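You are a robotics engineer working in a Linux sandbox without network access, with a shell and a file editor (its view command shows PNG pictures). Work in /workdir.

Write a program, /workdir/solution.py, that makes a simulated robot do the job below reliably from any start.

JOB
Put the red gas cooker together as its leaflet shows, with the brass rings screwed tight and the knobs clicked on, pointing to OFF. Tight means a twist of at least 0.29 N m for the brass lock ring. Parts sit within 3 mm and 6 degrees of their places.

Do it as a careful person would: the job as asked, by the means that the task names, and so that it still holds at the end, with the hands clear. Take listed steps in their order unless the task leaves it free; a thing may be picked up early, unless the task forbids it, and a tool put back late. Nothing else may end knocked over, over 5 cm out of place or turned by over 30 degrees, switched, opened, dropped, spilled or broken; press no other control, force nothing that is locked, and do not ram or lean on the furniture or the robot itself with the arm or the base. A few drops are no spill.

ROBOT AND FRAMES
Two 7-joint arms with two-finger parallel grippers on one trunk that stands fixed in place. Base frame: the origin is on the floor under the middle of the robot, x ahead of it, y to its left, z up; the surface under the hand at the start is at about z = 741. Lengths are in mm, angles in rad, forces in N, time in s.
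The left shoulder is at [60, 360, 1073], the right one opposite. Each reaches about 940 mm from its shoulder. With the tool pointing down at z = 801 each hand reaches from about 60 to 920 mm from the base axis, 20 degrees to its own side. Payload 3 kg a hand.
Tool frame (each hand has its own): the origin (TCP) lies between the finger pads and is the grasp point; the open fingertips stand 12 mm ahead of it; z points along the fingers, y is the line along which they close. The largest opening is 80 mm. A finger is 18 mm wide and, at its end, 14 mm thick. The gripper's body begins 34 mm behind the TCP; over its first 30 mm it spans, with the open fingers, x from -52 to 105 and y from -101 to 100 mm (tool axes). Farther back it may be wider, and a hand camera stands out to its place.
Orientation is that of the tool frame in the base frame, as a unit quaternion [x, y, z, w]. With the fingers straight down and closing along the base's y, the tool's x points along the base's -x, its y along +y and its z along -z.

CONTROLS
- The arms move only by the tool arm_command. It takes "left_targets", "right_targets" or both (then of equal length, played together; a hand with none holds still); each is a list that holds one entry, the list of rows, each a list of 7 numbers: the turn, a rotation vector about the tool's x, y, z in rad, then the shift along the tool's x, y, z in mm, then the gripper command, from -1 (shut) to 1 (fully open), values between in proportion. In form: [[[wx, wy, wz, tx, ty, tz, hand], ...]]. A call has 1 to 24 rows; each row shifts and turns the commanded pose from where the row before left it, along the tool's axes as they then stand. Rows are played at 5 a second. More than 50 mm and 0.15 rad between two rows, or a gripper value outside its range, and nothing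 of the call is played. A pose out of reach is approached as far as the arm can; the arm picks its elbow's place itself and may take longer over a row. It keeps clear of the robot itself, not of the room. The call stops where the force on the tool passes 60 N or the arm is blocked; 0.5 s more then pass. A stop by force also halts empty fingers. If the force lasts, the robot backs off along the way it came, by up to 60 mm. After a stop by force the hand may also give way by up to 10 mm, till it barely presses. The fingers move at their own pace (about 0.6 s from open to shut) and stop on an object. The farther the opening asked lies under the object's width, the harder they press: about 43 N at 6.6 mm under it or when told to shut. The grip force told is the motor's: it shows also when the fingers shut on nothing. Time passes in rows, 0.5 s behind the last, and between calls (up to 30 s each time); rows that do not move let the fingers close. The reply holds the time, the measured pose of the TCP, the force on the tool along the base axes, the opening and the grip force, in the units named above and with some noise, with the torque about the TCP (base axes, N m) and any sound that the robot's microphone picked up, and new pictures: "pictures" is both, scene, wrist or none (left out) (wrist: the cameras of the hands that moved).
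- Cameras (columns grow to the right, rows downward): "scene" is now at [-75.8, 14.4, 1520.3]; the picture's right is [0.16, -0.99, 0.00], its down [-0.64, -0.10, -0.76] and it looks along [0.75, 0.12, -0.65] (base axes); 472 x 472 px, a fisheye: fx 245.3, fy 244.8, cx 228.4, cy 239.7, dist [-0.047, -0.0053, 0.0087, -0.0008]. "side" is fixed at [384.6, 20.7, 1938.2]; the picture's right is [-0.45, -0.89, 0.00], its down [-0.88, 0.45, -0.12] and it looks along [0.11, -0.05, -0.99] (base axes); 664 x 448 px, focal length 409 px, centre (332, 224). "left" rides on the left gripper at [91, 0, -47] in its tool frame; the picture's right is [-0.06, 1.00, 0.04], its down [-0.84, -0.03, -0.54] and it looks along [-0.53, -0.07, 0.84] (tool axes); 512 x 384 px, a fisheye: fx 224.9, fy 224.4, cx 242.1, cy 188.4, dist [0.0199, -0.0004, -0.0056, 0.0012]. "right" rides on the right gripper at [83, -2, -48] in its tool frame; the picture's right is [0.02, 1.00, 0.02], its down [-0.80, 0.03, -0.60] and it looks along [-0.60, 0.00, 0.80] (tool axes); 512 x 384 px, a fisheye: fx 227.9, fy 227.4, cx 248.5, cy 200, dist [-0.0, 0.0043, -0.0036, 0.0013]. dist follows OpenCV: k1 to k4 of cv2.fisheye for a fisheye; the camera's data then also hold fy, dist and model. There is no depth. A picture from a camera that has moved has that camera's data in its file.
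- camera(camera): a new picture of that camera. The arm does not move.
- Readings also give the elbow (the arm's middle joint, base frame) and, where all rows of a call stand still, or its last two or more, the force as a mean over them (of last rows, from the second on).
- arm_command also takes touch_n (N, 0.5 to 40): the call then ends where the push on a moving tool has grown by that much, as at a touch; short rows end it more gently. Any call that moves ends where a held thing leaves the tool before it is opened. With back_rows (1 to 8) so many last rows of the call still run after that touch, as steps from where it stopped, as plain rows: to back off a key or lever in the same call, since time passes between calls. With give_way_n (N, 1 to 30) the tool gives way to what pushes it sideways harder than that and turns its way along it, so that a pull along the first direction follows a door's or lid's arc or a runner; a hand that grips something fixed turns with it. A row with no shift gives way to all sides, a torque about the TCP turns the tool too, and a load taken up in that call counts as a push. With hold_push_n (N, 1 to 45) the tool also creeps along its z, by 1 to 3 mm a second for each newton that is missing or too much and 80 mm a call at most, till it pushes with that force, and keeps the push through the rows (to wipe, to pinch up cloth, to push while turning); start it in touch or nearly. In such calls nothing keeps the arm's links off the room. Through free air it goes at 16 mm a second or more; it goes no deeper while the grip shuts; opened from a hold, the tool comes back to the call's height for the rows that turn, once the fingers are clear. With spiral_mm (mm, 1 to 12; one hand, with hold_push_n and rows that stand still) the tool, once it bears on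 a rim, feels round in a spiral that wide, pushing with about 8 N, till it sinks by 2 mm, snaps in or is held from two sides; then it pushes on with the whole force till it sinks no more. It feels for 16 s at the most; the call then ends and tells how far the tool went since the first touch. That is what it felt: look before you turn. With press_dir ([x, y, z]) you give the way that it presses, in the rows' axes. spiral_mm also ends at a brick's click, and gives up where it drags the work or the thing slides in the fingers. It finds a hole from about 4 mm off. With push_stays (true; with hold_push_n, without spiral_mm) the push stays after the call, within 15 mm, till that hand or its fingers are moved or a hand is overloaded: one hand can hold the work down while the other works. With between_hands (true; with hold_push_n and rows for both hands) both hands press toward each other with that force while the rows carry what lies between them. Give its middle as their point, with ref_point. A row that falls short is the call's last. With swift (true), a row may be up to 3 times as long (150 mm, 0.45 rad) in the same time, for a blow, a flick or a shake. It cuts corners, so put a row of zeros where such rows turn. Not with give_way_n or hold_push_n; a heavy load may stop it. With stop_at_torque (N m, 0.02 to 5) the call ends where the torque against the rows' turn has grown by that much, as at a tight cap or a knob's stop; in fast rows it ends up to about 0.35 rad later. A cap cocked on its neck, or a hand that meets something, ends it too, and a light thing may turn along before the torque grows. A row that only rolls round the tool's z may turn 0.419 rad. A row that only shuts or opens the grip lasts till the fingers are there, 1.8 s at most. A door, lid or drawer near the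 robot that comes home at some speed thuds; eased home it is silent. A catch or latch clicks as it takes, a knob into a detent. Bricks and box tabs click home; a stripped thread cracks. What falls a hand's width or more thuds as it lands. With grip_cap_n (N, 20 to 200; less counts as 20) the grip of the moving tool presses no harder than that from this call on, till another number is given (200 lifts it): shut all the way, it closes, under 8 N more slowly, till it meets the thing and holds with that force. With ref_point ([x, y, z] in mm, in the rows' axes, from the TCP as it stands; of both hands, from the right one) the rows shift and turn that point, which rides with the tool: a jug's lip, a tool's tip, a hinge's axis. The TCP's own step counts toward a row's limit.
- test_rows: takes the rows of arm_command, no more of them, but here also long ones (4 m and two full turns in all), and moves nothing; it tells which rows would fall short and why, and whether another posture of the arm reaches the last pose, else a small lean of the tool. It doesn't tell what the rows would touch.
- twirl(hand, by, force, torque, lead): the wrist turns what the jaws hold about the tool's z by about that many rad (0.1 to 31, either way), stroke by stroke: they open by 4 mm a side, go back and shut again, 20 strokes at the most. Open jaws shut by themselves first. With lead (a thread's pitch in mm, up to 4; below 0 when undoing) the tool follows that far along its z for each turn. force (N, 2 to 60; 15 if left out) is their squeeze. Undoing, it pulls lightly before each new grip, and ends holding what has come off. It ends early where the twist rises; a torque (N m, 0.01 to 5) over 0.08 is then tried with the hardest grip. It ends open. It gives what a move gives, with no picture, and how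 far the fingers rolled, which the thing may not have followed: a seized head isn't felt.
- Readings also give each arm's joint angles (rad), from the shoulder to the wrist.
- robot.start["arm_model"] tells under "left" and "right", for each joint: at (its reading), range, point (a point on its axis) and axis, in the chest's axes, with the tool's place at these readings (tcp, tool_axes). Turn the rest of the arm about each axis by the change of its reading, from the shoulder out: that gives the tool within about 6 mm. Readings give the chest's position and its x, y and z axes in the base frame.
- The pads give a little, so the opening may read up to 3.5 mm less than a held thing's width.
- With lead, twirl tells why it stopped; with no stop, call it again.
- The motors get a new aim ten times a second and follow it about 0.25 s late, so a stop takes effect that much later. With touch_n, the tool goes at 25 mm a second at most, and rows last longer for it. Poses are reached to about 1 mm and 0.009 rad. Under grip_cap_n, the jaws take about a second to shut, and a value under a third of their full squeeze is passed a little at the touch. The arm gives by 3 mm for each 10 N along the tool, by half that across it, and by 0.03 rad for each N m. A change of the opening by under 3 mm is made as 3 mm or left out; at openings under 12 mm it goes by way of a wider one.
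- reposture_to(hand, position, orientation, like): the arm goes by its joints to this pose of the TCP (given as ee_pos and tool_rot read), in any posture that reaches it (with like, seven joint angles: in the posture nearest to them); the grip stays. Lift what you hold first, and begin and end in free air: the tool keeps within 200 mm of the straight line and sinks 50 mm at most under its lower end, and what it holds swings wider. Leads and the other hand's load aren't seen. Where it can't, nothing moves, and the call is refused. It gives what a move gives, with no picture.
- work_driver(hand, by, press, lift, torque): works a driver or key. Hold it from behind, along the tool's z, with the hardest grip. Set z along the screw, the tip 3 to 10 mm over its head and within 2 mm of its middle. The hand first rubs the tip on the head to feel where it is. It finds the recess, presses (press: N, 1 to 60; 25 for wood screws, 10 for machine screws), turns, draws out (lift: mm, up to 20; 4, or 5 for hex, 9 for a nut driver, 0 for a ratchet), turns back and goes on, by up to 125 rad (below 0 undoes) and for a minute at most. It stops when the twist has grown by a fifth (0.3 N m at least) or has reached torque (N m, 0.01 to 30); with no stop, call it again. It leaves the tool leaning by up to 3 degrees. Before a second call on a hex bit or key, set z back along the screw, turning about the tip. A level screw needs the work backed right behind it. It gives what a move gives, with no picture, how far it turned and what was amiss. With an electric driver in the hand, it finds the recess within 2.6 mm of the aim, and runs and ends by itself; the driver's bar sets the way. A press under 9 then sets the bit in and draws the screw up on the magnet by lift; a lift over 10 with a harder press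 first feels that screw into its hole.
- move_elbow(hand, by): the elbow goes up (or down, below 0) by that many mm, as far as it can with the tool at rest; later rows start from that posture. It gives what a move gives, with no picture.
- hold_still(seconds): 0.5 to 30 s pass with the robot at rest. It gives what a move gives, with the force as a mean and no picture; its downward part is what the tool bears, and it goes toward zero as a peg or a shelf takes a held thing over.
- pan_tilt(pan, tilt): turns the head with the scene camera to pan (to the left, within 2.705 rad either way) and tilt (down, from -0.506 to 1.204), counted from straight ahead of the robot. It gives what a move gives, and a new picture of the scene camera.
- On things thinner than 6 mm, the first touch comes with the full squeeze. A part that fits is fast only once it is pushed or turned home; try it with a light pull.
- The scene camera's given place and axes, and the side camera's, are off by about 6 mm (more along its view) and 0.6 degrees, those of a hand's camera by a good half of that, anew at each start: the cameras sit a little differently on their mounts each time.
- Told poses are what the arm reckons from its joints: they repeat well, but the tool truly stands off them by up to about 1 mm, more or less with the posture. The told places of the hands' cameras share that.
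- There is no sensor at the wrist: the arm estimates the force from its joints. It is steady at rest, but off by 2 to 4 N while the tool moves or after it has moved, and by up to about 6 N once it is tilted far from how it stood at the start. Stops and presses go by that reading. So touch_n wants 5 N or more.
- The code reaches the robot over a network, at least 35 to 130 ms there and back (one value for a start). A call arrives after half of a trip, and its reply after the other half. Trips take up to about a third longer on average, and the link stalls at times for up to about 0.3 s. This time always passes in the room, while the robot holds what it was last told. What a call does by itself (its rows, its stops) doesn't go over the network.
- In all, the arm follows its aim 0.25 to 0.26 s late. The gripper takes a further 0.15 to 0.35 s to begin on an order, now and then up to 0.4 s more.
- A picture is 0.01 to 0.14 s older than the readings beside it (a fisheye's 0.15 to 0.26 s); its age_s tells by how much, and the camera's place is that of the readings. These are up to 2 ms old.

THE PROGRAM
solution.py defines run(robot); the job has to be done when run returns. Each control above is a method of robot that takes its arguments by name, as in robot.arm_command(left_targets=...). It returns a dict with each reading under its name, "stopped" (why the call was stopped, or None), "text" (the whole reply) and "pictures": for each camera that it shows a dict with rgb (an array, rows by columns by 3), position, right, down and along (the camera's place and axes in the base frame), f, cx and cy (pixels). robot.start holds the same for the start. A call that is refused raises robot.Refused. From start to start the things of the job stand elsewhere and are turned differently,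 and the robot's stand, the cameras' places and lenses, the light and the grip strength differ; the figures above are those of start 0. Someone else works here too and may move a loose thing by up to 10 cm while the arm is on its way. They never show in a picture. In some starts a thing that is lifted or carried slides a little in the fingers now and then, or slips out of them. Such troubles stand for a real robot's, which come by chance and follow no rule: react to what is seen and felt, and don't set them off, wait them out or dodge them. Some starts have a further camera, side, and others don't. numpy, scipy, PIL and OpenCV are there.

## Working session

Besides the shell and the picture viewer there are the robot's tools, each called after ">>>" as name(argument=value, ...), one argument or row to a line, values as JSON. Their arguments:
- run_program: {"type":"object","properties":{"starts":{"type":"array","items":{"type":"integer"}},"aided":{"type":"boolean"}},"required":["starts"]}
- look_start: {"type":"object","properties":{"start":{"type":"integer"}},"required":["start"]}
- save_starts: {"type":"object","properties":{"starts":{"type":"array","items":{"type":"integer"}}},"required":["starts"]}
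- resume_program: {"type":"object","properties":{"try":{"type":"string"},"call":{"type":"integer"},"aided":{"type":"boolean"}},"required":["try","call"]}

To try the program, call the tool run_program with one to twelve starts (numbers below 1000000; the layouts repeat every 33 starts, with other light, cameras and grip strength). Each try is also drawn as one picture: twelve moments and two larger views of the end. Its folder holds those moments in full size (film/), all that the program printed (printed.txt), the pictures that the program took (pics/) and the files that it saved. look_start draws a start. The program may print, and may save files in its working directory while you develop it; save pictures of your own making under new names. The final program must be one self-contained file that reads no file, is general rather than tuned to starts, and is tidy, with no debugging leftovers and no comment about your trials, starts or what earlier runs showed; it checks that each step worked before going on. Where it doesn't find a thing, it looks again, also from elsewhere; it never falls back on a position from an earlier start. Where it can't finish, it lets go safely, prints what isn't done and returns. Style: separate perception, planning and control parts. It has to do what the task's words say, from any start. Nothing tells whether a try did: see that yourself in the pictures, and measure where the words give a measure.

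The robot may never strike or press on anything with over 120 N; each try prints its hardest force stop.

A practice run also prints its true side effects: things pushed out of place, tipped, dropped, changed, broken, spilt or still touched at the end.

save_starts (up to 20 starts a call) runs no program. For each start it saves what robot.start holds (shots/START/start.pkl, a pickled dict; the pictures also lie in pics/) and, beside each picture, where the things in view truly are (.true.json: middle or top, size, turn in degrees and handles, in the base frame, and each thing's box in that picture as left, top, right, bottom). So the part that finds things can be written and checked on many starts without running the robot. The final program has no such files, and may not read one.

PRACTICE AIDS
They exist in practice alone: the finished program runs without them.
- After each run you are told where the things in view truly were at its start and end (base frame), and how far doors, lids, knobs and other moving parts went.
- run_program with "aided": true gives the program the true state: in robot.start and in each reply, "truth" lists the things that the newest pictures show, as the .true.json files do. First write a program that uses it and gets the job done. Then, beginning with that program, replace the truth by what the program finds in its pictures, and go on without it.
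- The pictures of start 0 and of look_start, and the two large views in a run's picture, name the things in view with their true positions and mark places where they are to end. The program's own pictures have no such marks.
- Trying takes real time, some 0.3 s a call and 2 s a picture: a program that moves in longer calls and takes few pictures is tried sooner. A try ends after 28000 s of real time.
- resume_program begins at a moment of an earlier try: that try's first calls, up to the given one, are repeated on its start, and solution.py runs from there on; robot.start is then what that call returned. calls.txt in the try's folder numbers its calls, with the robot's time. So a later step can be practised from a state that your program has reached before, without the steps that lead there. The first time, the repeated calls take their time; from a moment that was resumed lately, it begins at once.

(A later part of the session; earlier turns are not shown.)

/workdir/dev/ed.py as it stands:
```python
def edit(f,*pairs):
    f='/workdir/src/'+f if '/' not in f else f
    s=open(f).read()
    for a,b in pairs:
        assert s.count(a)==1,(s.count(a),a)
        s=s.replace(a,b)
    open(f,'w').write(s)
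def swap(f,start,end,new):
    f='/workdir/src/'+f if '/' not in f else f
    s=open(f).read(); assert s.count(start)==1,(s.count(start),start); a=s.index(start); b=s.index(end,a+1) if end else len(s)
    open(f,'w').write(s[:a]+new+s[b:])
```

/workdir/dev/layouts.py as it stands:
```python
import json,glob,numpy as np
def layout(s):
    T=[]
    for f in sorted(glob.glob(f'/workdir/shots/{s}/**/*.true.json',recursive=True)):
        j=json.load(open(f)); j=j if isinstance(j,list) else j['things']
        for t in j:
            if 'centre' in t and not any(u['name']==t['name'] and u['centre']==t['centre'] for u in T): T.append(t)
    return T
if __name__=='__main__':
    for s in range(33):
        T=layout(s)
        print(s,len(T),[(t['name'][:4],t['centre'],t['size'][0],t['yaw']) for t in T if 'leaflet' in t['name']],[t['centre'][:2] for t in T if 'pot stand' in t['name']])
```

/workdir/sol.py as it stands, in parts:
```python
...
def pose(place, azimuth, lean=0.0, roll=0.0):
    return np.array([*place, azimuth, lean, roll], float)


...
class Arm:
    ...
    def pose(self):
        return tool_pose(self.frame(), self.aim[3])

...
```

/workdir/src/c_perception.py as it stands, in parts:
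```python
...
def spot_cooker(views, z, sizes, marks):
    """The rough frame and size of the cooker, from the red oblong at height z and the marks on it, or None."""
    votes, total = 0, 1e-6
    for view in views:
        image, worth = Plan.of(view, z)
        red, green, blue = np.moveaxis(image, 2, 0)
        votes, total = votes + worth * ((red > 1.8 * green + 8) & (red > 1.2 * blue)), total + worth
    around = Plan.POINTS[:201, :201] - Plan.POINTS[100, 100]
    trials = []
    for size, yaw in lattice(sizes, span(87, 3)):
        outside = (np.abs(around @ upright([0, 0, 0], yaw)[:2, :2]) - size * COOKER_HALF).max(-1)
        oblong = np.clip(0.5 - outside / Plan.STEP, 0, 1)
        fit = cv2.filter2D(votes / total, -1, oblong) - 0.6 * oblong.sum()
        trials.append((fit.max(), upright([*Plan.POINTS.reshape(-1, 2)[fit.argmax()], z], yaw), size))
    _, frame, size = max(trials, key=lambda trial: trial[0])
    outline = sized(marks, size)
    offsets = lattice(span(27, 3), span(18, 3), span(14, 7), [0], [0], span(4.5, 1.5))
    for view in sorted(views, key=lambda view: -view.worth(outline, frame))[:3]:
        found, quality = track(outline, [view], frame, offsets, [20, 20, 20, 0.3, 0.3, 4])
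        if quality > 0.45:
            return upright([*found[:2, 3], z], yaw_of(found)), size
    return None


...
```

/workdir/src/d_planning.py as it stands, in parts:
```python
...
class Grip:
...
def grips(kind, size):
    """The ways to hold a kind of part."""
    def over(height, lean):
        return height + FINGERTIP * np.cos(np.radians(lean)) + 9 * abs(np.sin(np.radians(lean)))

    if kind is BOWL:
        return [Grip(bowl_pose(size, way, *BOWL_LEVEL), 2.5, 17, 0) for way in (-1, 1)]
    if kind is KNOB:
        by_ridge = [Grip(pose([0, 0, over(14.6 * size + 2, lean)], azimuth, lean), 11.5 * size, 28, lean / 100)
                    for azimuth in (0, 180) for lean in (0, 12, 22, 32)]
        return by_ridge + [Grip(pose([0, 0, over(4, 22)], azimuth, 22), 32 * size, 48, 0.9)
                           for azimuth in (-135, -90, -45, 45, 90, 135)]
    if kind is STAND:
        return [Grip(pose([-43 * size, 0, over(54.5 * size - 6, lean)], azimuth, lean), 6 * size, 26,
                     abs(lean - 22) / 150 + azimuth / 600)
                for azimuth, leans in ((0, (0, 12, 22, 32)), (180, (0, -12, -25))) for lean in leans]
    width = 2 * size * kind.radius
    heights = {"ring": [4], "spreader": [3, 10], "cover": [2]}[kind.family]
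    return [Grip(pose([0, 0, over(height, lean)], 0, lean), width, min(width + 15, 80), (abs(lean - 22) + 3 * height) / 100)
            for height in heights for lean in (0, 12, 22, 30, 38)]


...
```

```bash
cd /workdir && cat src/f_job.py
```

```text
class Job:
    ATTEMPTS = 14
    # How far over its seat a part first meets what it goes onto.
    ENTRY = {"bowl": 30, "ring": 27.5, "spreader": 9.5, "cover": 6, "knob": 10, "stand": 6}
    # How far over its seat it may stop when it is lowered: a ring stops on its thread, a knob on its catch.
    STOP = {"bowl": 9, "ring": 13, "spreader": 4, "cover": 3, "knob": 6.5, "stand": 3}
    PITCH, SNUG, TIGHT, TURNING_GRIP, BEARING = 2.0, 0.36, (0.52, 0.52, 0.45, 0.4, 0.4, 0.36), 40, 7
    KNOB_PUSH = 47

    def __init__(self, robot):
        self.robot = robot
        self.arms = {side: Arm(robot, side) for side in SIDES}
        self.arm = self.load = None
        self.scene = self.planner = None
        self.done = []
        self.surveys = 0
        self.unsure = False

    # ---- moving about

    def go(self, goal):
        """Takes the working hand to a pose, over everything that is in between."""
        self.arm.travel(*self.planner.way_over(self.arm.aim, goal, self.load) if self.planner else [goal])

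    def use(self, side):
        """Makes this hand the working one; the other one goes to rest first."""
        if self.arm and self.arm.side != side:
            self.rest()
        self.arm = self.arms[side]
        return self.arm

    def rest(self):
        self.go(rest_pose(self.arm.side))
        if self.arm.elbow_aside():
            self.arm.reposture(rest_pose(self.arm.side))

    def first_reachable(self, transfers):
        """The first of the transfers that the robot confirms its arm can go through."""
        failed = []
        for transfer in transfers:
            ends = np.r_[transfer.pick, transfer.place, 100 * SIDES[transfer.side]]
            if len(failed) < 12 and all(np.abs(ends - other).max() > 15 for other in failed):
                way = [shifted(tool, height * UP) for tool in (transfer.pick, transfer.place) for height in (80, 0, 80)]
                if self.use(transfer.side).reaches(*way):
                    return transfer
                failed.append(ends)
        return None

    # ---- looking

    def shots_from(self, side, poses):
        shots = []
        for tool in poses:
            self.use(side).opening = 80
            self.go(tool)
            shots.append(self.arm.shot())
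        return shots

    def survey(self):
        """Shots of the whole table. Each survey takes them from other places than the two before."""
        shift = SURVEY_SHIFTS[self.surveys % len(SURVEY_SHIFTS)]
        self.surveys += 1
        return [shot for side in SIDES
                for shot in self.shots_from(side, [shifted(tool, shift) for tool in survey_poses(side)])]

    def feel_cooker(self, cooker):
        """The height of the cooker's top."""
        side, tool = feeling_pose(cooker)
        arm = self.use(side)
        arm.opening = 0
        arm.travel(shifted(tool, 140 * UP), shifted(tool, 35 * UP))
        top = cooker[2, 3] - 35 + arm.feel(shifted(tool, -35 * UP), step=3)
        arm.travel(shifted(tool, 140 * UP))
        if top < cooker[2, 3] - 32:
            raise Trouble("the cooker's top was not felt")
        return top

    def learn_scene(self):
        """Finds the cooker, measures it and the cameras' mounts, and finds the parts."""
        shots = self.survey()
        spotted = spot_cooker([View(shot) for shot in shots], ROUGH_TABLE + COOKER_HEIGHT, SIZES, COOKER_OUTLINE)
        if spotted is None:
            raise Trouble("the cooker was not found")
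        cooker, size = spotted
        close = []
        for side in reversed(SIDES):
            close += self.shots_from(side, calibration_poses(side, cooker))
            if side == feeling_pose(cooker)[0]:
                cooker[2, 3] = self.feel_cooker(cooker)
        cooker, size, mounts, quality = calibrate([View(shot) for shot in shots + close], cooker, size)
        if quality < 0.6:
            raise Trouble("the cooker could not be measured")
        self.scene = Scene(cooker, size, mounts)
        self.take_stock([self.scene.view(shot) for shot in shots])
        self.planner = Planner(self.scene)

    def look_again(self):
        """Finds out anew where everything is."""
        views = [self.scene.view(shot) for shot in self.survey()]
        self.scene.find_cooker(views)
        self.take_stock(views)

    def take_stock(self, views):
        self.scene.take_stock(views)
        self.scene.map_surroundings(views)
        self.unsure = False

    # ---- handling parts

    def holding(self):
        return self.load is not None and self.arm.width() > max(self.load.grip.width - 8, 0.4)

    def pick(self, part, transfer):
        """Looks at the part from close by, takes it and lifts it a little."""
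        scene, grip, arm = self.scene, transfer.grip, self.use(transfer.side)
        on_part = np.linalg.inv(part.frame) @ tool_frame(transfer.pick)
        arm.opening = max(grip.opening, 50)
        first = bowl_pinch(scene.size, grip, transfer.pick)[0] if part.kind is BOWL else transfer.pick
        self.go(shifted(first, 55 * UP))
        shot = arm.shot()
        if not scene.update_part(shot, part):
            scene.parts.remove(part)
            scene.take_stock([scene.view(shot)])
            raise Trouble(f"the {part.kind.name} is not where it was")
        goal = tool_pose(part.frame @ on_part, transfer.pick[3])
        way = bowl_pinch(scene.size, grip, goal) if part.kind is BOWL else [goal]
        clear = part.frame[2, 3] + scene.size * part.kind.height + 21 - way[0][2]
        arm.opening = grip.opening
        arm.travel(shifted(way[0], (clear + 10) * UP), shifted(way[0], clear * UP), step=8)
        short = arm.feel(shifted(way[0], (clear - 3) * UP), way[0], step=3.5)
        if short > 4:
            raise Trouble(f"the fingers met something over the {part.kind.name}")
        if arm.reply["stopped"]:
            arm.move(shifted(arm.aim, 1.5 * UP))
        arm.grip(0, SOFT_GRIP)
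        if not max(grip.width - 5, 0.4) < arm.width() < grip.width + 4 + 8 * (part.kind is BOWL):
            raise Trouble(f"the fingers missed the {part.kind.name}")
        part.state = "held"
        self.load = Load(part, grip, np.linalg.inv(tool_frame(grip.tool)), way[0])
        if part.kind is BOWL:
            arm.move(way[1], turn=2.3)
            arm.move(way[2], step=3)
        arm.grip(0, FULL_GRIP)
        arm.travel(shifted(arm.aim, 30 * UP), step=10)

    def carry(self, transfer, goal_of, height):
        """Carries the held part to a height over a goal and lines it up by sight. Gives the tool's pose at the goal."""
        scene, arm, load, kind = self.scene, self.arm, self.load, self.load.part.kind
        turn = np.linalg.inv(goal_of()) @ tool_frame(transfer.place) @ load.frame
        goal = transfer.place
        self.go(shifted(goal, height * UP))
        for _ in range(3):
            shot = arm.shot()
            held = scene.held_frame(shot, kind, load.frame) if self.holding() else None
            if held is None:
                raise Trouble(f"the {kind.name} does not show in the hand")
            if scene.on_cooker(goal) and not scene.update_cooker(shot, (kind, shot.tool @ held)):
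                self.unsure = True
                raise Trouble("the cooker is not where it was")
            last, goal = goal, tool_pose(goal_of() @ turn @ np.linalg.inv(held), goal[3])
            if np.abs(goal - last).max() < 1.5:
                break
            arm.travel(shifted(goal, (height + 5) * UP), shifted(goal, height * UP), step=10)
        return goal

    def release(self, part, grip):
        """Opens the fingers and draws them away from the part."""
        arm = self.arm
        if part.kind is BOWL:
            arm.move(shifted(arm.pose(), 4.5 * UP))
        arm.grip(grip.width + 10)
        self.load = None
        away = -25 * arm.frame()[:3, 2] if part.kind is BOWL else 25 * UP
        arm.travel(shifted(arm.aim, away), step=8)
        arm.opening = 80
        arm.travel(shifted(arm.aim, 30 * UP), step=6)

    def click_on(self):
        """Pushes the held knob down till its catch is heard."""
        arm = self.arm
        for _ in range(10):
            if "snap" in arm.heard or "click" in arm.heard:
                arm.move(shifted(arm.pose(), -2 * UP))
                return
            if arm.read("ft_force")[2] > self.KNOB_PUSH:
                break
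            arm.move(shifted(arm.aim, -4 * UP), step=2)
        raise Trouble("the knob did not click on")

    def place(self, part, side, transfer):
        """Sets the held part on its seat, lets go and checks how it sits."""
        scene, arm, kind = self.scene, self.arm, part.kind
        entry = scene.size * self.ENTRY[kind.family]
        goal = self.carry(transfer, lambda: scene.seat(kind, side), entry + 18)
        arm.heard = ""
        arm.travel(shifted(goal, (entry + 10) * UP), shifted(goal, (entry + 5) * UP), step=3)
        short = arm.feel(shifted(goal, (entry + 3) * UP), shifted(goal, -2 * UP)) - 2
        if scene.size * self.STOP[kind.family] < short < entry + 3:
            arm.feel_round()
            short = arm.feel(shifted(arm.aim, min(goal[2] - 2 - arm.aim[2], 0) * UP)) - 2
        if short > scene.size * self.STOP[kind.family]:
            raise Trouble(f"the {kind.name} stopped {short:.0f} mm over its seat")
        if kind is KNOB:
            self.click_on()
        part.state, part.side, part.frame = "fitted", side, scene.seat(kind, side)
        self.release(part, transfer.grip)
        part.frame = part.frame @ upright([0, 0, short * (kind is RING)])

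    def finish(self, part):
        """Tightens a part that lies on its seat, if it is a ring, and checks how it sits."""
        scene, kind = self.scene, part.kind
        if kind is RING:
            self.tighten(part)
        shot = self.arm.shot()
        scene.update_cooker(shot)
        frame = scene.frame_at_seat(shot, kind, part.side)
        if frame is None or not scene.sits_well(kind, part.side, frame):
            scene.parts.remove(part)
            raise Trouble(f"the {kind.name} does not show on its seat")
        part.frame = frame
        self.done.append((kind, part.side))

    def tighten(self, ring):
        """Screws a ring down, stroke by stroke, till it is tight."""
        scene = self.scene
        stroke = self.first_reachable(self.planner.strokes(ring, {side: arm.aim[3] for side, arm in self.arms.items()}))
        if stroke is None:
            raise Trouble("no hand can turn the lock ring")
        arm, sweep = self.arm, stroke.pick[3] - stroke.place[3]
        height = ring.frame[2, 3] - scene.seat(RING, ring.side)[2, 3]
        arm.opening = stroke.grip.opening
        self.go(shifted(stroke.pick, 45 * UP))
        on_cooker = np.linalg.inv(scene.cooker) @ tool_frame(stroke.pick)
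        scene.update_cooker(arm.shot())
        first = tool_pose(scene.cooker @ on_cooker, stroke.pick[3])
        arm.travel(shifted(first, (height + 16) * UP), step=10)
        if arm.feel(shifted(first, height * UP), step=4) > 4:
            raise Trouble("the fingers met something over the lock ring")
        snug, torques = False, list(self.TIGHT)
        while torques and height > -3 * self.PITCH:
            start = shifted(first, max(height, 0) * UP)
            arm.travel(start)
            arm.grip(0, self.TURNING_GRIP)
            if abs(arm.width() - stroke.grip.width) > 5:
                raise Trouble("the fingers missed the lock ring")
            if snug and self.turn(35, 1.5, torques.pop(0)):
                return self.release(ring, stroke.grip)
            late = height < 1.1 * self.PITCH
            snug = not snug and self.turn(min(sweep, 90) if late else sweep, 4 if late else 8, self.SNUG)
            height += self.PITCH * (arm.aim[3] - start[3]) / 360
            ring.frame = scene.seat(RING, ring.side) @ upright([0, 0, max(height, 0)])
            arm.grip(stroke.grip.width + 10)
        raise Trouble("the lock ring does not get tight")

    def turn(self, angle, pace, torque):
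        """Turns the held ring clockwise, bearing on it so that the cooker does not turn along.

        Tells whether the twist grew by that torque.
        """
        arm, start = self.arm, self.arm.aim
        arm.move(shifted(start, -self.BEARING * UP), step=3)
        stopped = arm.move(arm.aim - [0, 0, self.PITCH * angle / 360, angle, 0, 0], turn=pace, stop_at_torque=torque)
        if stopped and "torque" not in stopped:
            raise Trouble(f"the lock ring could not be turned: {stopped}")
        if not stopped:
            arm.move(shifted(arm.aim, self.BEARING * UP))
        return bool(stopped)

    # ---- the job

    def fit_one(self, places):
        """Fits one of the parts that a step still lacks."""
        scene, planner = self.scene, self.planner
        if self.unsure or any(scene.missing()[kind] for kind, _ in places):
            self.look_again()
        for part in scene.parts:
            if (part.kind, part.side) in places:
                return self.finish(part)
        if not any(scene.loose(kind) for kind, _ in places):
            raise Trouble(f"the {places[0][0].name} was not found")
        part, side = planner.first_move(places)
        seat = scene.seat(part.kind, side)
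        transfer = self.first_reachable(planner.transfers(part, seat))
        if transfer:
            self.pick(part, transfer)
            self.place(part, side, transfer)
            return self.finish(part)
        transfer = self.first_reachable(planner.relays(part, seat))
        if transfer is None:
            raise Trouble(f"no hand can take the {part.kind.name}")
        self.pick(part, transfer)
        self.set_down(part, transfer)

    def set_down(self, part, transfer):
        spot = tool_frame(transfer.place) @ np.linalg.inv(tool_frame(transfer.grip.tool))
        goal = self.carry(transfer, lambda: spot, 30)
        self.arm.feel(shifted(goal, 15 * UP), shifted(goal, -1 * UP))
        part.state, part.frame = "loose", spot
        self.release(part, transfer.grip)

    def put_back(self):
        """Lowers the held part till it touches: where it was taken, if the hand can get there."""
        arm = self.arm
        with suppress(Trouble):
            arm.travel(shifted(arm.aim, 30 * UP), step=6)
            self.go(shifted(self.load.pick, 45 * UP))
        with suppress(Trouble):
            if self.holding():
                arm.feel(shifted(arm.aim, (self.scene.table - arm.aim[2]) * UP), step=4)

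    def free_hand(self):
        """After a trouble: lets go of what the working hand holds, and lifts the hand clear."""
        arm = self.arm
        if self.planner:
            self.planner.setbacks[arm.side].append(arm.pose())
        with suppress(Trouble):
            arm.move(arm.pose())
        if self.holding():
            self.put_back()
        if self.load:
            self.scene.parts.remove(self.load.part)
            self.load = None
        with suppress(Trouble):
            arm.grip(arm.width() + 12 * (arm.opening == 0))
            arm.move(shifted(arm.aim, np.clip(ROUGH_TABLE + 220 - arm.aim[2], 0, 50) * UP), step=8)
        if arm.wrist_flipped():
            arm.reposture(rest_pose(arm.side))

    def persist(self, action, is_done):
        """Repeats an action till its aim is reached, and tells whether it was."""
        for _ in range(self.ATTEMPTS):
            if is_done():
                break
            try:
                action()
            except Trouble as trouble:
                print(f"Trouble: {trouble}.")
                self.free_hand()
        return is_done()

    def open_places(self, places):
        return [place for place in places if place not in self.done]

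    def assemble(self):
        for side in SIDES:
            self.use(side)
        if self.persist(self.learn_scene, lambda: self.planner is not None):
            for step in STEPS:
                if not self.persist(lambda: self.fit_one(self.open_places(step)), lambda: not self.open_places(step)):
                    break
        with suppress(Trouble):
            self.rest()
        left = [f"{kind.name} ({side})" for kind, side in self.open_places(PLACES)]
        print("Not done: " + ", ".join(left) if left else "The cooker is put together.")


def run(robot):
    Job(robot).assemble()
```

```bash
cd /workdir && ls dev runs | head -150 && cat dev/build.py dev/log.py dev/drops.py dev/data.py dev/sum.sh dev/ed.py
```

```text
dev:
base.py
build.py
cal33.pkl
cal34.pkl
cal35.pkl
cal36.pkl
cal37.pkl
cal38.pkl
cal39.pkl
cal40.pkl
cal41.pkl
cal42.pkl
cal43.pkl
cal44.pkl
ctl.py
data.py
drops.py
dropset.py
ed.py
exp_bowl.py
exp_ring.py
find.pkl
held.py
layouts.py
log.py
measure.py
plan_all.sh
ring.py
ring2.py
ring3.py
slips.py
sum.sh
t_bowl.py
t_cal.py
t_fall.py
t_find.py
t_held.py
t_knob.py
t_plan.py
t_prof.py
t_spot.py
t_why.py

runs:
003_start2
004_start2
005_start2
006_start2
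007_start2
008_start2
009_start2
010_start2
011_start2
012_start2
013_start2
014_start2
015_start2
016_start2
017_start2
018_start2
019_start33
019_start34
019_start35
019_start36
019_start37
019_start38
019_start39
019_start40
019_start41
019_start42
019_start43
019_start44
020_start35
020_start36
020_start37
020_start39
021_start35
021_start36
021_start37
021_start39
021_start40
021_start51
022_start37
023_start35
023_start36
023_start37
023_start40
023_start51
024_start45
024_start46
024_start47
024_start48
024_start49
024_start50
024_start52
024_start53
024_start54
024_start55
025_start45
025_start54
025_start56
025_start57
025_start58
025_start59
025_start60
025_start61
025_start62
025_start63
025_start64
025_start65
import glob,sys
src=''.join(open(f).read() for f in sorted(glob.glob('/workdir/src/[a-z]_*.py')))
open('/workdir/sol.py','w').write(src.rstrip()+'\n')
open('/workdir/solution.py','w').write(src.rstrip()+'\n'+''.join('\n\n'+open('/workdir/dev/'+f+'.py').read() for f in sys.argv[1:]))
import pickle, time
np.set_printoptions(suppress=True, linewidth=250, precision=1, floatmode="maxprec")
_G = {"n": 0, "truth": [], "job": None}
def _f(v): return "[" + " ".join(f"{x:.1f}" for x in np.ravel(v)) + "]"
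def _x(F): return _f(np.r_[F[:3, 3], Rotation.from_matrix(F[:3, :3]).as_rotvec(degrees=True)])
def _wrap(cls, name, after, before=None):
    old = getattr(cls, name)
    def new(self, *a, **k):
        pre = before(self, *a, **k) if before else None
        out = old(self, *a, **k)
        after(self, out, pre, *a, **k)
        return out
    setattr(cls, name, new)
def _true(name, p):
    T = [t for t in _G["truth"] if t["name"].endswith(name)]
    if not T: return ""
    t = min(T, key=lambda t: np.linalg.norm(np.array(t["centre"]) - p[:3]))
    return f"TRUE d{_f(np.r_[t['centre'][:2], t['foot_top_z'][0]] - p[:3])} yaw {t['yaw'] + 90} tilt {t['tilt']}"
def _moved(self, out, pre, *way, **k):
    e = self.pose() - way[-1]
    extra = self.reply["text"].split("head pan")[-1].split("\n", 1)[1:]
    extra = [l for l in "".join(extra).splitlines() if not l.startswith("stops so far")]
    print(f"   {self.reply['clock']:.1f} {self.side[0]} to {_f(way[-1])} e {_f(e)} F {_f(self.read('ft_force'))} Tz {self.read('torque')[2]} w {self.width()}/{self.opening:.0f}",
          {x: k[x] for x in k if x not in ("step", "turn")} or "", "q" + _f(self.read("joint angles")) if not k else "", "|".join(extra)[:160])
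_wrap(Arm, "move", _moved)
class _Spy:
    def __init__(s, r): s.r = r
    def __getattr__(s, n): return getattr(s.r, n)
    def test_rows(s, **k):
        r = s.r.test_rows(**k); _G["test"] = f"{len(list(k.values())[0][0])} rows " + r["text"]; return r
_wrap(Arm, "reaches", lambda self, out, pre, *way: out or print("  UNREACHABLE", self.side, _f(way[1]), _f(way[-2]), _G["test"].replace("\n", "|")[:400]))
def _shot(self):
    r = self.robot.camera(camera=self.side); _G["truth"] = r.get("truth", []); _G["n"] += 1
    shot = Shot(self.side, r["pictures"][self.side], self.frame(), self.width())
    sc = _G["job"].scene
    state = sc and dict(cooker=sc.cooker, size=sc.size, mounts=sc.mounts, leaflet=sc.leaflet, parts=[(p.kind.name, p.frame, p.state, p.side) for p in sc.parts])
    pickle.dump(dict(shot=(shot.side, {**shot.picture, "rgb": cv2.imencode(".png", np.asarray(shot.picture["rgb"]))[1]}, shot.tool, shot.opening), truth=_G["truth"], scene=state), open(f"s{_G['n']:03d}.pkl", "wb"))
    print("   shot", _G["n"])
    return shot
Arm.shot = _shot
_track = track
def track(*a, **k):
    out = _track(*a, **k); _G.setdefault("q", []).append(round(out[1], 2)); return out
def _q0(): _G["q"] = []
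_wrap(Scene, "update_part", lambda s, out, pre, shot, part: print("  PART", part.kind.name, out, _G["q"], _x(np.linalg.inv(pre) @ part.frame), round(yaw_of(part.frame), 1), _true(part.kind.name, part.frame[:3, 3])), lambda s, shot, part: _q0() or part.frame)
_wrap(Scene, "update_cooker", lambda s, out, pre, *a, **k: print("  COOKER", out, _G["q"], _x(np.linalg.inv(pre) @ s.cooker)), lambda s, *a, **k: _q0() or s.cooker)
_wrap(Scene, "held_frame", lambda s, out, pre, shot, kind, exp, *a: print("  HELD", _G["q"], out is not None and _x(np.linalg.inv(exp) @ out) + f" tilt {tilt_of(shot.tool @ out):.1f}", _true(kind.name, (shot.tool @ (exp if out is None else out))[:3, 3])), lambda *a: _q0())
_wrap(Scene, "frame_at_seat", lambda s, out, pre, shot, kind, side: print("  SEAT", kind.name, side, _G["q"], out is not None and _x(np.linalg.inv(s.seat(kind, side)) @ out), _true(kind.name, s.seat(kind, side)[:3, 3])), lambda *a: _q0())
_wrap(Scene, "take_stock", lambda s, out, pre, *a, **k: print("  STOCK missing", [k.name for k in s.missing().elements()], "size", round(s.size, 3), _x(s.cooker)))
_wrap(Job, "pick", lambda *a: None, lambda s, part, t: print("PICK", part.kind.name, t.side, _f(t.pick), _f(t.place), round(t.cost, 2), "t", max(a.reply["clock"] for a in s.arms.values())))
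_wrap(Job, "__init__", lambda s, *a: _G.update(job=s))
_wrap(Trouble, "__init__", lambda s, out, pre, *a: print("TROUBLE", *a))

import builtins
_log = open("log.txt", "w")
def print(*a):
    builtins.print(*a, file=_log, flush=True)
_run = run
def run(robot):
    import traceback
    try: _run(_Spy(robot))
    except Exception: print("CRASH", traceback.format_exc())
    builtins.print("".join(l[:110] for l in open("log.txt") if l.startswith(("TROUBLE", "CRASH", "The cooker is", "Not done")))[-500:])
import random
_R = random.Random(); _D = {"arm": False, "n": Counter(), "miss": False}
P_DROP, P_MISS, SKIP = 0.6, 0.35, True
_go = Job.go
def _go2(self, goal, hanging=0.0, **k):
    if self.load and self.scene.on_cooker(goal) and _D["n"][self.load[0].kind.family] < 2 and _R.random() < P_DROP:
        arm = self.arm; _D["n"][self.load[0].kind.family] += 1
        rows = arm.rows(self.planner.way_over(arm.aim, goal, hanging), k.get("step", 40), 8)
        i = _R.randrange(2, max(len(rows) - 1, 3)); rows = rows[:i + 4]
        for r in rows[i:]: r[6] = min(self.load[1].grip.width + (30 if self.load[0].kind is BOWL else 14), 80) / 40 - 1
        if len(rows) > 24: arm.play(rows[:-12]); rows = rows[-12:]
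        arm.play(rows); arm.aim = arm.wound_pose(); arm.opening = (rows[-1][6] + 1) * 40; arm.move(shifted(arm.aim, 5 * UP), step=1); arm.grip(0)
        print("DROP", self.load[0].kind.name, _f(arm.aim))
        raise Trouble("dropped " + self.load[0].kind.name)
    return _go(self, goal, hanging, **k)
Job.go = _go2
_carry = Job.carry
def _carry2(self, part, *a):
    goal = _carry(self, part, *a)
    if self.scene.on_cooker(goal) and _R.random() < P_MISS:
        a = _R.random() * 6.28; d = 2.6 * np.array([np.cos(a), np.sin(a), 0]); print("  OFFSET", _f(d)); goal = shifted(goal, d)
    return goal
Job.carry = _carry2
_fit = Job.fit_one
def _fit2(self, places):
    if SKIP and any(self.scene.missing()[kind] for kind, _ in places):
        self.look_again()
        for kind, side in places:
            if self.scene.missing()[kind]:
                print("SKIP", kind.name); self.done.append((kind, side)); self.scene.parts.append(Part(kind, upright([3000, 0, 0]), "gone")); return
    return _fit(self, places)
Job.fit_one = _fit2
_wrap(Job, "__init__", lambda s, *a: _R.seed(float(sum(s.robot.start["left_ee_pos"]))))
import pickle,glob,sys; sys.path.insert(0,'/workdir')
from camlib import *
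def data(s): return pickle.load(open(sorted(glob.glob(f'/workdir/runs/*_start{s}/data.pkl'))[-1],'rb'))
import sol as S, time
np.set_printoptions(suppress=True,linewidth=200)
def shots(D,key): return [S.Shot(h,p,S.tool_frame(q),80) for h,p,q in D[key]]
def truths(D,name): return [t for t in D['truth'] if t['name'].endswith(name)]
def draw(v,items,f=2,mask=True):
    im=gam(np.asarray(v.lens['rgb']),0.7).copy()
    im=cv2.resize(im,None,fx=f,fy=f,interpolation=cv2.INTER_CUBIC)
    if mask:
        cs=cv2.findContours(cv2.resize(v.clear,None,fx=f,fy=f,interpolation=0),cv2.RETR_LIST,cv2.CHAIN_APPROX_NONE)[0]; cv2.drawContours(im,cs,-1,(0,255,255),1)
    for o,F in items:
        px,n,fa,sh=v.trace(o,v.from_base@F)
        for u in px[sh]: cv2.circle(im,(int(round((u[0]+.5)*f-.5)),int(round((u[1]+.5)*f-.5))),1 if f>=2 else 0,(0,255,0),-1)
    return im
KINDS={k.name:k for k,_ in S.PLACES}
def rec(run,n):
    d=pickle.load(open(f'/workdir/runs/{run}/s{n:03d}.pkl','rb')); h,p,T,o=d['shot']; p['rgb']=cv2.imdecode(p['rgb'],1); st=d['scene']; sc=None
    if st:
        sc=S.Scene(st['cooker'],st['size'],st['mounts']); sc.leaflet=st['leaflet']; sc.parts=[S.Part(KINDS[a],b,c,e) for a,b,c,e in st['parts']]
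    return S.Shot(h,p,T,o),sc,d['truth']
def events(pattern,tag):
    for f in sorted(glob.glob(f'/workdir/runs/{pattern}/log.txt')):
        n=0; pick=''
        for l in open(f):
            if l.startswith('   shot'): n=int(l.split()[1])
            if l.startswith('PICK'): pick=l
            if l.strip().startswith(tag): yield f.split('/')[-2],n,pick,l
def true_of(T,name,p):
    T=[t for t in T if t['name'].endswith(name)]
    return min(T,key=lambda t:np.linalg.norm(np.array(t['centre'])-p[:3])) if T else None
cd /workdir; for r in runs/$1_*; do echo "== ${r#*_} $(grep -c ^PICK $r/log.txt) picks: $(grep -E "^(TROUBLE|CRASH|Not done|The cooker is|DROP|PICK)" $r/log.txt | awk '/^PICK/{p=$2" "$3;next}{sub("TROUBLE ","");print "("p") "$0}' | cut -c1-75 | uniq -c | sed 's/^ *1 //; s/^ *//' | head -${2:-8} | tr '\n' ';')"; done
def edit(f,*pairs):
    f='/workdir/src/'+f if '/' not in f else f
    s=open(f).read()
    for a,b in pairs:
        assert s.count(a)==1,(s.count(a),a)
        s=s.replace(a,b)
    open(f,'w').write(s)
def swap(f,start,end,new):
    f='/workdir/src/'+f if '/' not in f else f
    s=open(f).read(); assert s.count(start)==1,(s.count(start),start); a=s.index(start); b=s.index(end,a+1) if end else len(s)
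    open(f,'w').write(s[:a]+new+s[b:])
```

```bash
cd /workdir && cat dev/dropset.py dev/t_fall.py dev/t_spot.py dev/plan_all.sh; ls /tmp/drops.pkl; df -h /workdir | tail -1
```

```text
from data import *
import re
def drops(pattern):
    """yields run, kind name, drop pose, survey shot numbers, truth of the dropped part"""
    for f in sorted(glob.glob(f'/workdir/runs/{pattern}/log.txt')):
        L=open(f).read().splitlines(); run=f.split('/')[-2]; n=0
        for i,l in enumerate(L):
            if l.startswith('   shot'): n=int(l.split()[1])
            if l.startswith('PICK'): name=' '.join(l[5:l.index('[')].split()[:-1])
            m=re.match(r'\s+[\d.]+ (\w) to \[([^]]*)\] e \[([^]]*)\]',l)
            if m: at=np.array(m.group(2).split(),float)+np.array(m.group(3).split(),float)
            if l.startswith('DROP') or l.startswith('TROUBLE') and ('slipped' in l or 'left the tool' in l):
                ns=[]
                for x in L[i+1:]:
                    if x.startswith('   shot'): ns.append(int(x.split()[1]))
                    if x.startswith('PICK'): ns=[]
                    if 'STOCK' in x and len(ns)>=8: break
                else: continue
                ns=ns[-8:]; T={}
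                for k in ns:
                    sh,sc,t=rec(run,k); T.update({tuple(u['centre']):u for u in t if u['name'].endswith(name)})
                others=[p.frame[:3,3]+[0,0,p.kind.height/2] for p in sc.parts if p.kind.name==name]
                T=sorted(T.values(),key=lambda t:-min([np.linalg.norm(t['centre']-o) for o in others]+[1e3]))
                yield run,name,at,ns,T[0] if T else None,sc,l.startswith('DROP')
if __name__=='__main__':
    D=list(drops(sys.argv[1])); pickle.dump([(a,b,c,d,e) for a,b,c,d,e,_,_ in D],open('/tmp/drops.pkl','wb'))
    for j,(run,name,at,ns,t,sc,inj) in sorted(enumerate(D),key=lambda e:e[1][1].split()[-1]):
        if t is None: print(j,run[-2:],name,"UNSEEN",end=" | "); continue
        loc=S.apply(np.linalg.inv(sc.cooker),[t['centre'],at[:3]])
        print(j,run[-2:],name.split()[-1][:5],'' if inj else 'SLIP','h%.0f'%(at[2]-sc.table),'x%.0f'%loc[1,0],'d%.0f'%np.linalg.norm(t['centre'][:2]-at[:2]),'at %.0f,%.0f'%tuple(loc[0,:2]),'z%.0f'%(t['centre'][2]-sc.table-t['size'][2]/2),'T%d'%t['tilt'],end=' | ')
from data import *
D=pickle.load(open('/tmp/drops.pkl','rb')); rng=np.random.default_rng(1); ims=[]
for j in [0,4,18,44,25,22,52,73,59,53,64,9,8,62,63,16,24][int(sys.argv[1])::2]:
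    run,name,at,ns,t=D[j]
    sc=rec(run,ns[-1])[1]; c=np.array(t['centre'])
    V=sorted([sc.view(rec(run,n)[0]) for n in ns],key=lambda v:-v.worth(S.RING.outline,S.upright(c)))[:3]; k=KINDS[name]; t0=time.time()
    spot=np.r_[c[:2]+rng.normal(0,.25*k.radius,2),sc.cooker[2,3] if sc.on_cooker(c) else sc.table]
    print('\n',j,name.split()[-1][:5],'T%d'%t['tilt'],end=': '); o=S.sized(S.all_round(k),sc.size)
    for tl in ((0,60),(60,120),(120,180)):
        F,q=S.search_any_way_up(V,k,sc.size,spot,tl)
        e=S.apply(F,[[0,0,sc.size*k.height/2]])[0]-c; n=np.mean([v.trace(o,v.from_base@F)[2].sum() for v in V])
        print('T%.0f q%.2f n%.0f ev%.0f e%.0f'%(S.tilt_of(F),q,n,(q-.35)*n,np.linalg.norm(e)),end=' | ',flush=True)
        if tl[0]<=t['tilt']<=tl[1] and j in (0,4,18,22,52,73,59,53):
            for v in V:
                u=(4*v.project([c])[0]).astype(int); ims.append(cv2.copyMakeBorder(draw(v,[(o,F)],4),120,120,120,120,0)[u[1]:u[1]+240,u[0]:u[0]+240])
save('/tmp/f%s.png'%sys.argv[1],grid(ims,3))
from data import *
out=[]
for f in sorted(glob.glob('/workdir/runs/02[345]_*/log.txt'))[int(sys.argv[1])::2]:
    run=f.split('/')[-2]; sc=rec(run,15)[1]; t0=time.time()
    r=S.spot_cooker([S.View(rec(run,n)[0]) for n in range(1,9)],797,S.SIZES,S.COOKER_OUTLINE)
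    out.append(run[-2:]+(' NONE' if r is None else ' %.0f,%.1f,%.3f'%(np.linalg.norm((r[0]-sc.cooker)[:2,3]),S.yaw_of(r[0])-S.yaw_of(sc.cooker),r[1]-sc.size)))
print(out,time.time()-t0)
for run,n in (('025_start61',32),('025_start54',99)):
    sc=rec(run,n)[1]; sc.move_cooker(sc.cooker@S.upright([40,30,0],10)); sc.find_cooker([sc.view(rec(run,n+i)[0]) for i in range(8)]); print(sc.cooker[:3,3],S.yaw_of(sc.cooker))
cd /workdir; python dev/build.py; cd dev; (python t_plan.py $(seq 0 16) > /tmp/a.txt & python t_plan.py $(seq 17 32) > /tmp/b.txt; wait); cat /tmp/a.txt /tmp/b.txt | python -c "
import sys,re
for l in sys.stdin:
    w=l.split(); o=' '.join(x for x in w[1:-1] if 'RELAY' in x or ('[' in x and ',150' not in x) or '[' not in x and float(x.split('/')[-1])>1.1)
    if o: print(w[0],o,w[-1])
"
/tmp/drops.pkl
/dev/vda        252G  3.8G   78G   5% /
```

```bash
cd /workdir && grep -n "PICK pot\|TROUBLE\|HELD" runs/025_start54/log.txt | tail -30 | cut -c1-220; cat camlib.py | head -60; cat dev/t_plan.py
```

```text
400:  HELD [0.83] [-0.8 -0.0 1.4 -0.0 -0.2 0.0] tilt 0.3 TRUE d[0.1 0.2 -1.9] yaw 0.0 tilt 1
428:  HELD [0.89] [0.2 0.0 0.6 0.1 -1.2 -0.0] tilt 1.1 TRUE d[1.3 -0.1 0.1] yaw 0.0 tilt 1
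444:PICK pot stand left [859.1 329.0 810.2 145.7 -25.0 0.0] [787.8 106.1 870.6 134.9 -25.0 0.0] 0.67 t 718.8
455:  HELD [0.19, 0.48] [-14.8 0.1 -10.5 0.2 13.0 -0.1] tilt 12.0 TRUE d[3.9 -4.2 -21.2] yaw -1.0 tilt 12
457:TROUBLE the cooker is not where it was
485:PICK pot stand left [846.0 341.7 809.2 142.6 -12.0 0.0] [801.7 101.2 869.4 132.1 -12.0 0.0] 0.59 t 790.0
497:  HELD [0.34, 0.6] [-10.4 -0.0 -9.6 0.2 12.8 -0.3] tilt 12.3 TRUE d[1.3 -1.7 -21.1] yaw -4.0 tilt 12
501:  HELD [0.27, 0.43] [-16.8 -0.1 -18.5 0.0 16.3 -0.0] tilt 4.2 TRUE d[-5.3 5.5 -16.1] yaw -3.0 tilt 10
503:TROUBLE the cooker is not where it was
532:PICK pot stand left [828.4 354.4 809.1 142.5 -12.0 0.0] [809.2 81.2 869.4 132.9 -12.0 0.0] 1.08 t 855.0
543:  HELD [0.71] [-0.6 -0.1 -0.2 0.1 0.7 -0.1] tilt 0.3 TRUE d[-0.4 0.6 -1.2] yaw -2.0 tilt 0
547:  HELD [0.71] [-0.7 -0.2 -0.1 0.0 0.7 -0.3] tilt 0.1 TRUE d[-0.5 0.6 -1.4] yaw -2.0 tilt 0
558:PICK pot stand right [807.8 -309.8 809.1 -38.7 22.0 0.0] [803.4 -114.9 870.1 -47.1 22.0 0.0] 0.22 t 887.5
570:  HELD [0.39, 0.74] [-10.5 0.0 -6.0 0.0 9.4 -0.0] tilt 9.2 TRUE d[3.1 -4.2 -22.5] yaw -3.0 tilt 10
572:TROUBLE the cooker is not where it was
600:PICK pot stand right [806.9 -308.4 808.6 -219.1 -12.0 0.0] [801.8 -171.5 869.1 -136.1 -12.0 0.0] 0.58 t 948.0
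611:  HELD [0.4, 0.71] [-10.4 -0.4 -6.4 -0.3 9.7 -0.0] tilt 10.0 TRUE d[3.1 4.5 -17.3] yaw 88.0 tilt 9
613:TROUBLE the cooker is not where it was
641:PICK pot stand right [804.3 -302.0 809.3 -41.6 22.0 0.0] [803.4 -106.2 870.0 -46.2 22.0 0.0] 0.64 t 1006.9
653:  HELD [0.41, 0.72] [-10.7 -0.0 -2.4 0.2 7.9 -0.3] tilt 7.6 TRUE d[2.1 -3.1 -19.4] yaw -2.0 tilt 8
657:  HELD [0.11, 0.64] [-23.1 -0.5 -5.9 -0.2 16.7 -0.3] tilt 9.0 TRUE d[2.4 -4.6 -21.5] yaw -2.0 tilt 9
661:TROUBLE the right arm fell short of a pose
691:TROUBLE the pot stand was not found
716:TROUBLE the pot stand was not found
741:TROUBLE the pot stand was not found
766:TROUBLE the pot stand was not found
791:TROUBLE the pot stand was not found
816:TROUBLE the pot stand was not found
841:TROUBLE the pot stand was not found
866:TROUBLE the pot stand was not found
import numpy as np, cv2, json
def load(path):
    c=json.load(open(path+'.json')); c={k:(np.array(v,float) if isinstance(v,list) else v) for k,v in c.items()}
    c['rgb']=cv2.imread(path+'.png')[:,:,::-1].copy(); return c
def project(c,P):
    P=np.asarray(P,float); R=np.array([c['right'],c['down'],c['along']])
    q=(P-c['position'])@R.T
    if c.get('model')=='fisheye':
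        r=np.hypot(q[...,0],q[...,1]); th=np.arctan2(r,q[...,2]); k=c['dist']; t2=th*th
        td=th*(1+t2*(k[0]+t2*(k[1]+t2*(k[2]+t2*k[3])))); s=td/np.maximum(r,1e-9)
        return np.stack([c['f']*q[...,0]*s+c['cx'],c.get('fy',c['f'])*q[...,1]*s+c['cy']],-1)
    return np.stack([c['f']*q[...,0]/q[...,2]+c['cx'],c.get('fy',c['f'])*q[...,1]/q[...,2]+c['cy']],-1)
def rays(c,uv):
    uv=np.asarray(uv,float); x=(uv[...,0]-c['cx'])/c['f']; y=(uv[...,1]-c['cy'])/c.get('fy',c['f'])
    R=np.array([c['right'],c['down'],c['along']])
    if c.get('model')=='fisheye':
        td=np.hypot(x,y); th=td.copy(); k=c['dist']
        for _ in range(8):
            t2=th*th; th=td/(1+t2*(k[0]+t2*(k[1]+t2*(k[2]+t2*k[3]))))
        s=np.sin(th)/np.maximum(td,1e-9); d=np.stack([x*s,y*s,np.cos(th)],-1)
    else:
        d=np.stack([x,y,np.ones_like(x)],-1); d/=np.linalg.norm(d,axis=-1,keepdims=True)
    return d@R
def plane(c,uv,z):
    d=rays(c,uv); t=(z-c['position'][2])/d[...,2]; return c['position']+d*t[...,None]
def warp(c,O,ex,ey,w,h,interp=cv2.INTER_CUBIC):
    j,i=np.meshgrid(np.arange(w)-(w-1)/2,np.arange(h)-(h-1)/2)
    P=np.asarray(O,float)+j[...,None]*np.asarray(ex,float)+i[...,None]*np.asarray(ey,float)
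    uv=project(c,P).astype(np.float32)
    return cv2.remap(c['rgb'],uv[...,0],uv[...,1],interp)
def top(c,O,res,w,h):
    return warp(c,O,[0,-res,0],[-res,0,0],w,h)
def save(n,im): cv2.imwrite(n,im[:,:,::-1] if im.ndim==3 else im)
def grid(ims,n):
    h=max(i.shape[0] for i in ims); w=max(i.shape[1] for i in ims)
    G=np.zeros((h*((len(ims)+n-1)//n),w*n,3),np.uint8)
    for k,i in enumerate(ims):
        if i.ndim==2: i=np.dstack([i]*3)
        G[k//n*h:k//n*h+i.shape[0],k%n*w:k%n*w+i.shape[1]]=i
    return G
def gam(im,g=0.6): return (255*(im/255.)**g).astype(np.uint8)
def ruled(im,res,step=10):
    im=im.copy(); h,w=im.shape[:2]; o=im.copy()
    for k in range(-30,31):
        x=int(round((w-1)/2+k*step/res)); y=int(round((h-1)/2+k*step/res))
        cv2.line(o,(x,0),(x,h),(0,255,0),1); cv2.line(o,(0,y),(w,y),(0,255,0),1)
    im=cv2.addWeighted(im,0.75,o,0.25,0)
    for k in range(-30,31):
        x=int(round((w-1)/2+k*step/res)); y=int(round((h-1)/2+k*step/res))
        cv2.putText(im,str(k*step),(x+2,12),0,0.4,(255,255,0),1); cv2.putText(im,str(-k*step),(2,y-2),0,0.4,(255,255,0),1)
    return im
from data import *
from layouts import layout
def scene_of(s):
    T=layout(s); t=[t for t in T if t['name']=='gas cooker'][0]; k=t['size'][0]/380
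    F=S.upright(t['centre'],t['yaw']+90)@S.upright([0,10*k,13.2*k]); sc=S.Scene(F,k,{})
    sc.leaflet=(F@S.upright([125*k,0,-56*k]),k)
    for kind in dict.fromkeys(kk for kk,_ in S.PLACES):
        for t in T:
            if t['name'].endswith(kind.name): sc.parts.append(S.Part(kind,S.upright([*t['centre'][:2],sc.table],t['yaw']+(90 if kind is S.KNOB else 45))))
    return sc
if __name__=='__main__':
  for s in map(int,sys.argv[1:]):
    sc=scene_of(s); P=S.Planner(sc); out=[]; t0=time.time()
    for step in [x for st in S.STEPS for x in (st,st)]:
        p,side=P.first_move([(k,h) for k,h in step if not any(q.kind is k and q.side==h for q in sc.parts)]); kind=p.kind
        seat=sc.seat(kind,side); T=P.transfers(p,seat); tag=''
        if not T: T=P.relays(p,seat); tag='RELAY'
        t=T[0] if T else None
        out.append(f"{kind.family[:2]}{tag}:"+(f"{t.side[0]}{t.grip.tool[4]:.0f}/{t.pick[3]:.0f}>{t.place[3]:.0f}/{t.cost:.1f}" if t else 'NONE'))
        p.frame,p.state,p.side=seat,'fitted',side
        if kind is S.RING:
            st=P.strokes(p,{'left':90,'right':-90}); out.append(f"[{st[0].side[0]}{st[0].pick[4]:.0f},{st[0].pick[3]-st[0].place[3]:.0f}]" if st else '[NONE]')
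    print(s,' '.join(out),round(time.time()-t0))
```

```bash
cd /workdir && cat dev/held.py; cd dev; python held.py '025_*' 2>&1 | tail -40 | cut -c1-260
```

```text
from data import *
import re
last=None
for run,n,pick,l in events(sys.argv[1],'HELD'):
    a=[np.array(x.replace(',',' ').split(),float) for x in re.findall(r'\[([^]]*)\]',l)]
    name=pick[5:pick.index('[')].split()[-2]; lean=float(re.findall(r'\[([^]]*)\]',pick)[0].split()[4])
    if len(a)<3: print(run,n,name,l.strip()); continue
    if abs(a[1]).max()>2.6 or abs(a[2]).max()>2.2: print(run[:3]+run[-2:],n,name,'L%d'%lean,a[0],a[1][[0,1,2,4]],'T'+l.split('tilt')[1].split()[0],'err',a[2],'T'+l.split()[-1])
02545 16 bowl L0 [0.76] [ 0.1 -0.7  1.8 -1.5] T1.8 err [-0.  -1.2 -3.4] T2
02545 39 cover L22 [0.76] [ 0.6  0.  -0.4 -0.1] T0.4 err [ 0.3  0.5 -2.4] T2
02545 43 knob L0 [0.66 0.87] [-1.1 -0.2 -4.6 -0.7] T1.7 err [ 0.9 -0.5  0.2] T1
02554 16 bowl L0 [0.66 0.77] [ 0.2 -1.4  0.8 -0.8] T2.3 err [-0.3 -0.  -3.6] T2
02554 35 spreader L22 [0.77] [ 0.1  0.1 -0.3 -2.8] T3.2 err [-0.   0.1  0.3] T3
02554 36 spreader L22 [0.76] [-0.4  0.1 -0.3 -2.9] T0.2 err [ 1.1 -0.2  1.5] T0
02554 52 stand L-25 [0.19 0.48] [-14.8   0.1 -10.5  13. ] T12.0 err [  3.9  -4.2 -21.2] T12
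02554 62 stand L-12 [0.34 0.6 ] [-10.4  -0.   -9.6  12.8] T12.3 err [  1.3  -1.7 -21.1] T12
02554 63 stand L-12 [0.27 0.43] [-16.8  -0.1 -18.5  16.3] T4.2 err [ -5.3   5.5 -16.1] T10
02554 77 stand L22 [0.39 0.74] [-10.5   0.   -6.    9.4] T9.2 err [  3.1  -4.2 -22.5] T10
02554 87 stand L-12 [0.4  0.71] [-10.4  -0.4  -6.4   9.7] T10.0 err [  3.1   4.5 -17.3] T9
02554 97 stand L22 [0.41 0.72] [-10.7  -0.   -2.4   7.9] T7.6 err [  2.1  -3.1 -19.4] T8
02554 98 stand L22 [0.11 0.64] [-23.1  -0.5  -5.9  16.7] T9.0 err [  2.4  -4.6 -21.5] T9
02556 16 bowl L0 [0.82] [-0.2 -1.6  0.3 -0.2] T0.9 err [-0.6  0.1 -2.3] T1
02556 20 bowl L0 [0.76] [-0.4  2.9  1.7 -1.3] T1.3 err [-0.2 -0.  -2.8] T1
02556 21 bowl L0 [0.78] [-0.1  3.1  1.3 -1.5] T0.3 err [-0.4 -0.3 -1.2] T0
02557 41 cover L22 [0.59 0.71] [-3.6  0.  -1.5 -8.1] T7.9 err [ 3.3 -0.7  1.6] T0
02557 42 cover L22 [0.73] [-0.2  0.1  0.2  0.4] T8.5 err [ 1.  -0.4 -4.7] T8
02560 20 bowl L0 [0.8] [-0.4 -1.5 -0.5  0.9] T1.5 err [ 0.8  0.3 -2.4] T1
02560 43 knob L12 [0.66 0.73] [ 1.2  0.5  0.1 -0.9] T1.3 err [-2.4 -0.1  0.3] T1
02561 19 bowl L0 [0.75] [-0.4  2.8  0.  -0.5] T0.3 err [ 0.2 -0.5  0.1] T0
02561 20 bowl L0 [0.74] [ 0.1  2.8 -0.2 -0.5] T0.6 err [-0.  -0.7 -0.7] T0
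02561 23 ring L22 [0.79] [ 0.6 -0.2 -2.8  0.2] T0.4 err [-0.8 -0.6 -2.6] T1
02562 19 bowl L0 [0.84] [-0.1 -2.7  0.5 -0.3] T1.3 err [ 0.2 -0.3 -2.1] T1
02562 40 cover L22 [0.66 0.81] [-4.7 -0.2 -2.8 -7.3] T7.1 err [5.8 0.8 2.5] T0
02562 41 cover L22 [0.76] [ 0.3 -0.4 -0.3 -0.1] T7.2 err [ 0.8  1.4 -3.6] T7
02562 42 cover L22 [0.61 0.8 ] [-4.9 -0.2 -3.1 -7. ] T6.8 err [5.8 0.8 2.9] T0
02563 17 bowl L0 [0.79] [-0.1  1.7  1.4 -1.5] T2.0 err [-1.   0.9 -3.4] T2
02564 16 bowl L0 [0.81] [-0.9 -1.4 -0.3  0.7] T0.8 err [ 0.9 -0.6 -2.4] T1
02565 16 bowl L0 [0.76] [-0.8  1.4  1.8 -2.4] T2.7 err [ 0.5 -0.1 -3.7] T2
02565 20 bowl L0 [0.74] [-0.7  2.8  0.7 -1. ] T1.2 err [-0.   0.4 -0.6] T1
02565 21 bowl L0 [0.74] [-0.3  2.8  0.8 -1.1] T0.1 err [0.1 0.2 0.2] T0
```

```bash
cd /workdir && cp -r src src_025 && python - <<'EOF'
import sys; sys.path.insert(0,'dev')
from ed import *
swap('d_planning.py','''        return [Grip(pose([-43 * size''','''    width = 2 * size * kind.radius''','''        return [Grip(pose([-51.5 * size, 0, over(51 * size, lean)], azimuth, lean), 45 * size, 45 * size + 16,
                     abs(lean - 10) / 150) for azimuth in (-90, 90) for lean in (-22, -12, 0, 12, 22, 32)]
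''')
edit('c_perception.py',("- 0.6 * oblong.sum()","- 0.55 * oblong.sum()"))
EOF
bash dev/plan_all.sh; cd dev; python t_spot.py 0 & python t_spot.py 1; wait
```

```text
0 kn:l12/53>-10/1.4 10
3 [l30,75] 7
4 [l22,60] 8
5 st:l32/38>39/1.4 7
7 [r30,60] stRELAY:l22/26>-11/0.8 stRELAY:NONE 14
10 [r30,60] 8
12 bo:r0/-46>-26/1.5 [l30,75] 9
13 bo:l0/143>73/1.3 [l22,75] 8
15 [r30,75] 9
18 [l38,45] [r30,75] kn:r0/-180>-6/1.4 6
19 [l30,60] stRELAY:NONE 12
20 kn:l0/109>179/1.3 11
21 [l22,75] kn:l22/-18>89/3.3 7
22 [r30,60] 8
24 bo:r0/-36>-75/1.2 [r38,60] [r22,75] 6
25 [r30,60] 7
26 co:l22/28>-1/1.2 knRELAY:r22/6>-11/1.5 23
27 sp:r30/-26>4/1.6 11
28 bo:l0/141>251/1.5 [l30,75] 9
29 [l38,60] [r22,75] 7
32 bo:r0/-34>-26/1.5 [r22,75] 7
['36 5,0.1,-0.038', '40 7,-0.2,-0.008', '45 3,0.1,-0.018', '47 2,-0.1,-0.019', '49 9,-0.3,0.028', '52 7,0.2,-0.034', '54 1,-0.1,0.012', '45 3,-0.0,-0.017', '56 7,-0.4,-0.017', '58 2,-0.1,-0.001', '60 1,-0.4,-0.018', '62 5,-0.6,-0.018', '64 2,-0.0,-0.010'] 13.275287628173828
[755.18152305 -38.4968851  803.48522069] -28.032053259795877
[825.14543033 -79.70705396 802.83982241] 0.11002672148553015
['35 11,0.2,-0.021', '37 7,-0.2,0.010', '51 4,-0.2,0.004', '46 4,-0.1,-0.020', '48 4,0.1,0.006', '50 2,0.2,-0.005', '53 2,0.0,-0.010', '55 4,0.1,-0.034', '54 2,-0.1,0.010', '57 1,0.0,0.006', '59 4,-0.2,-0.009', '61 3,-0.0,-0.006', '63 2,0.7,-0.034', '65 5,-0.1,-0.013'] 13.352714538574219
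[755.18152305 -38.4968851  803.48522069] -28.032053259795877
[825.14543033 -79.70705396 802.83982241] 0.11002672148553015
```

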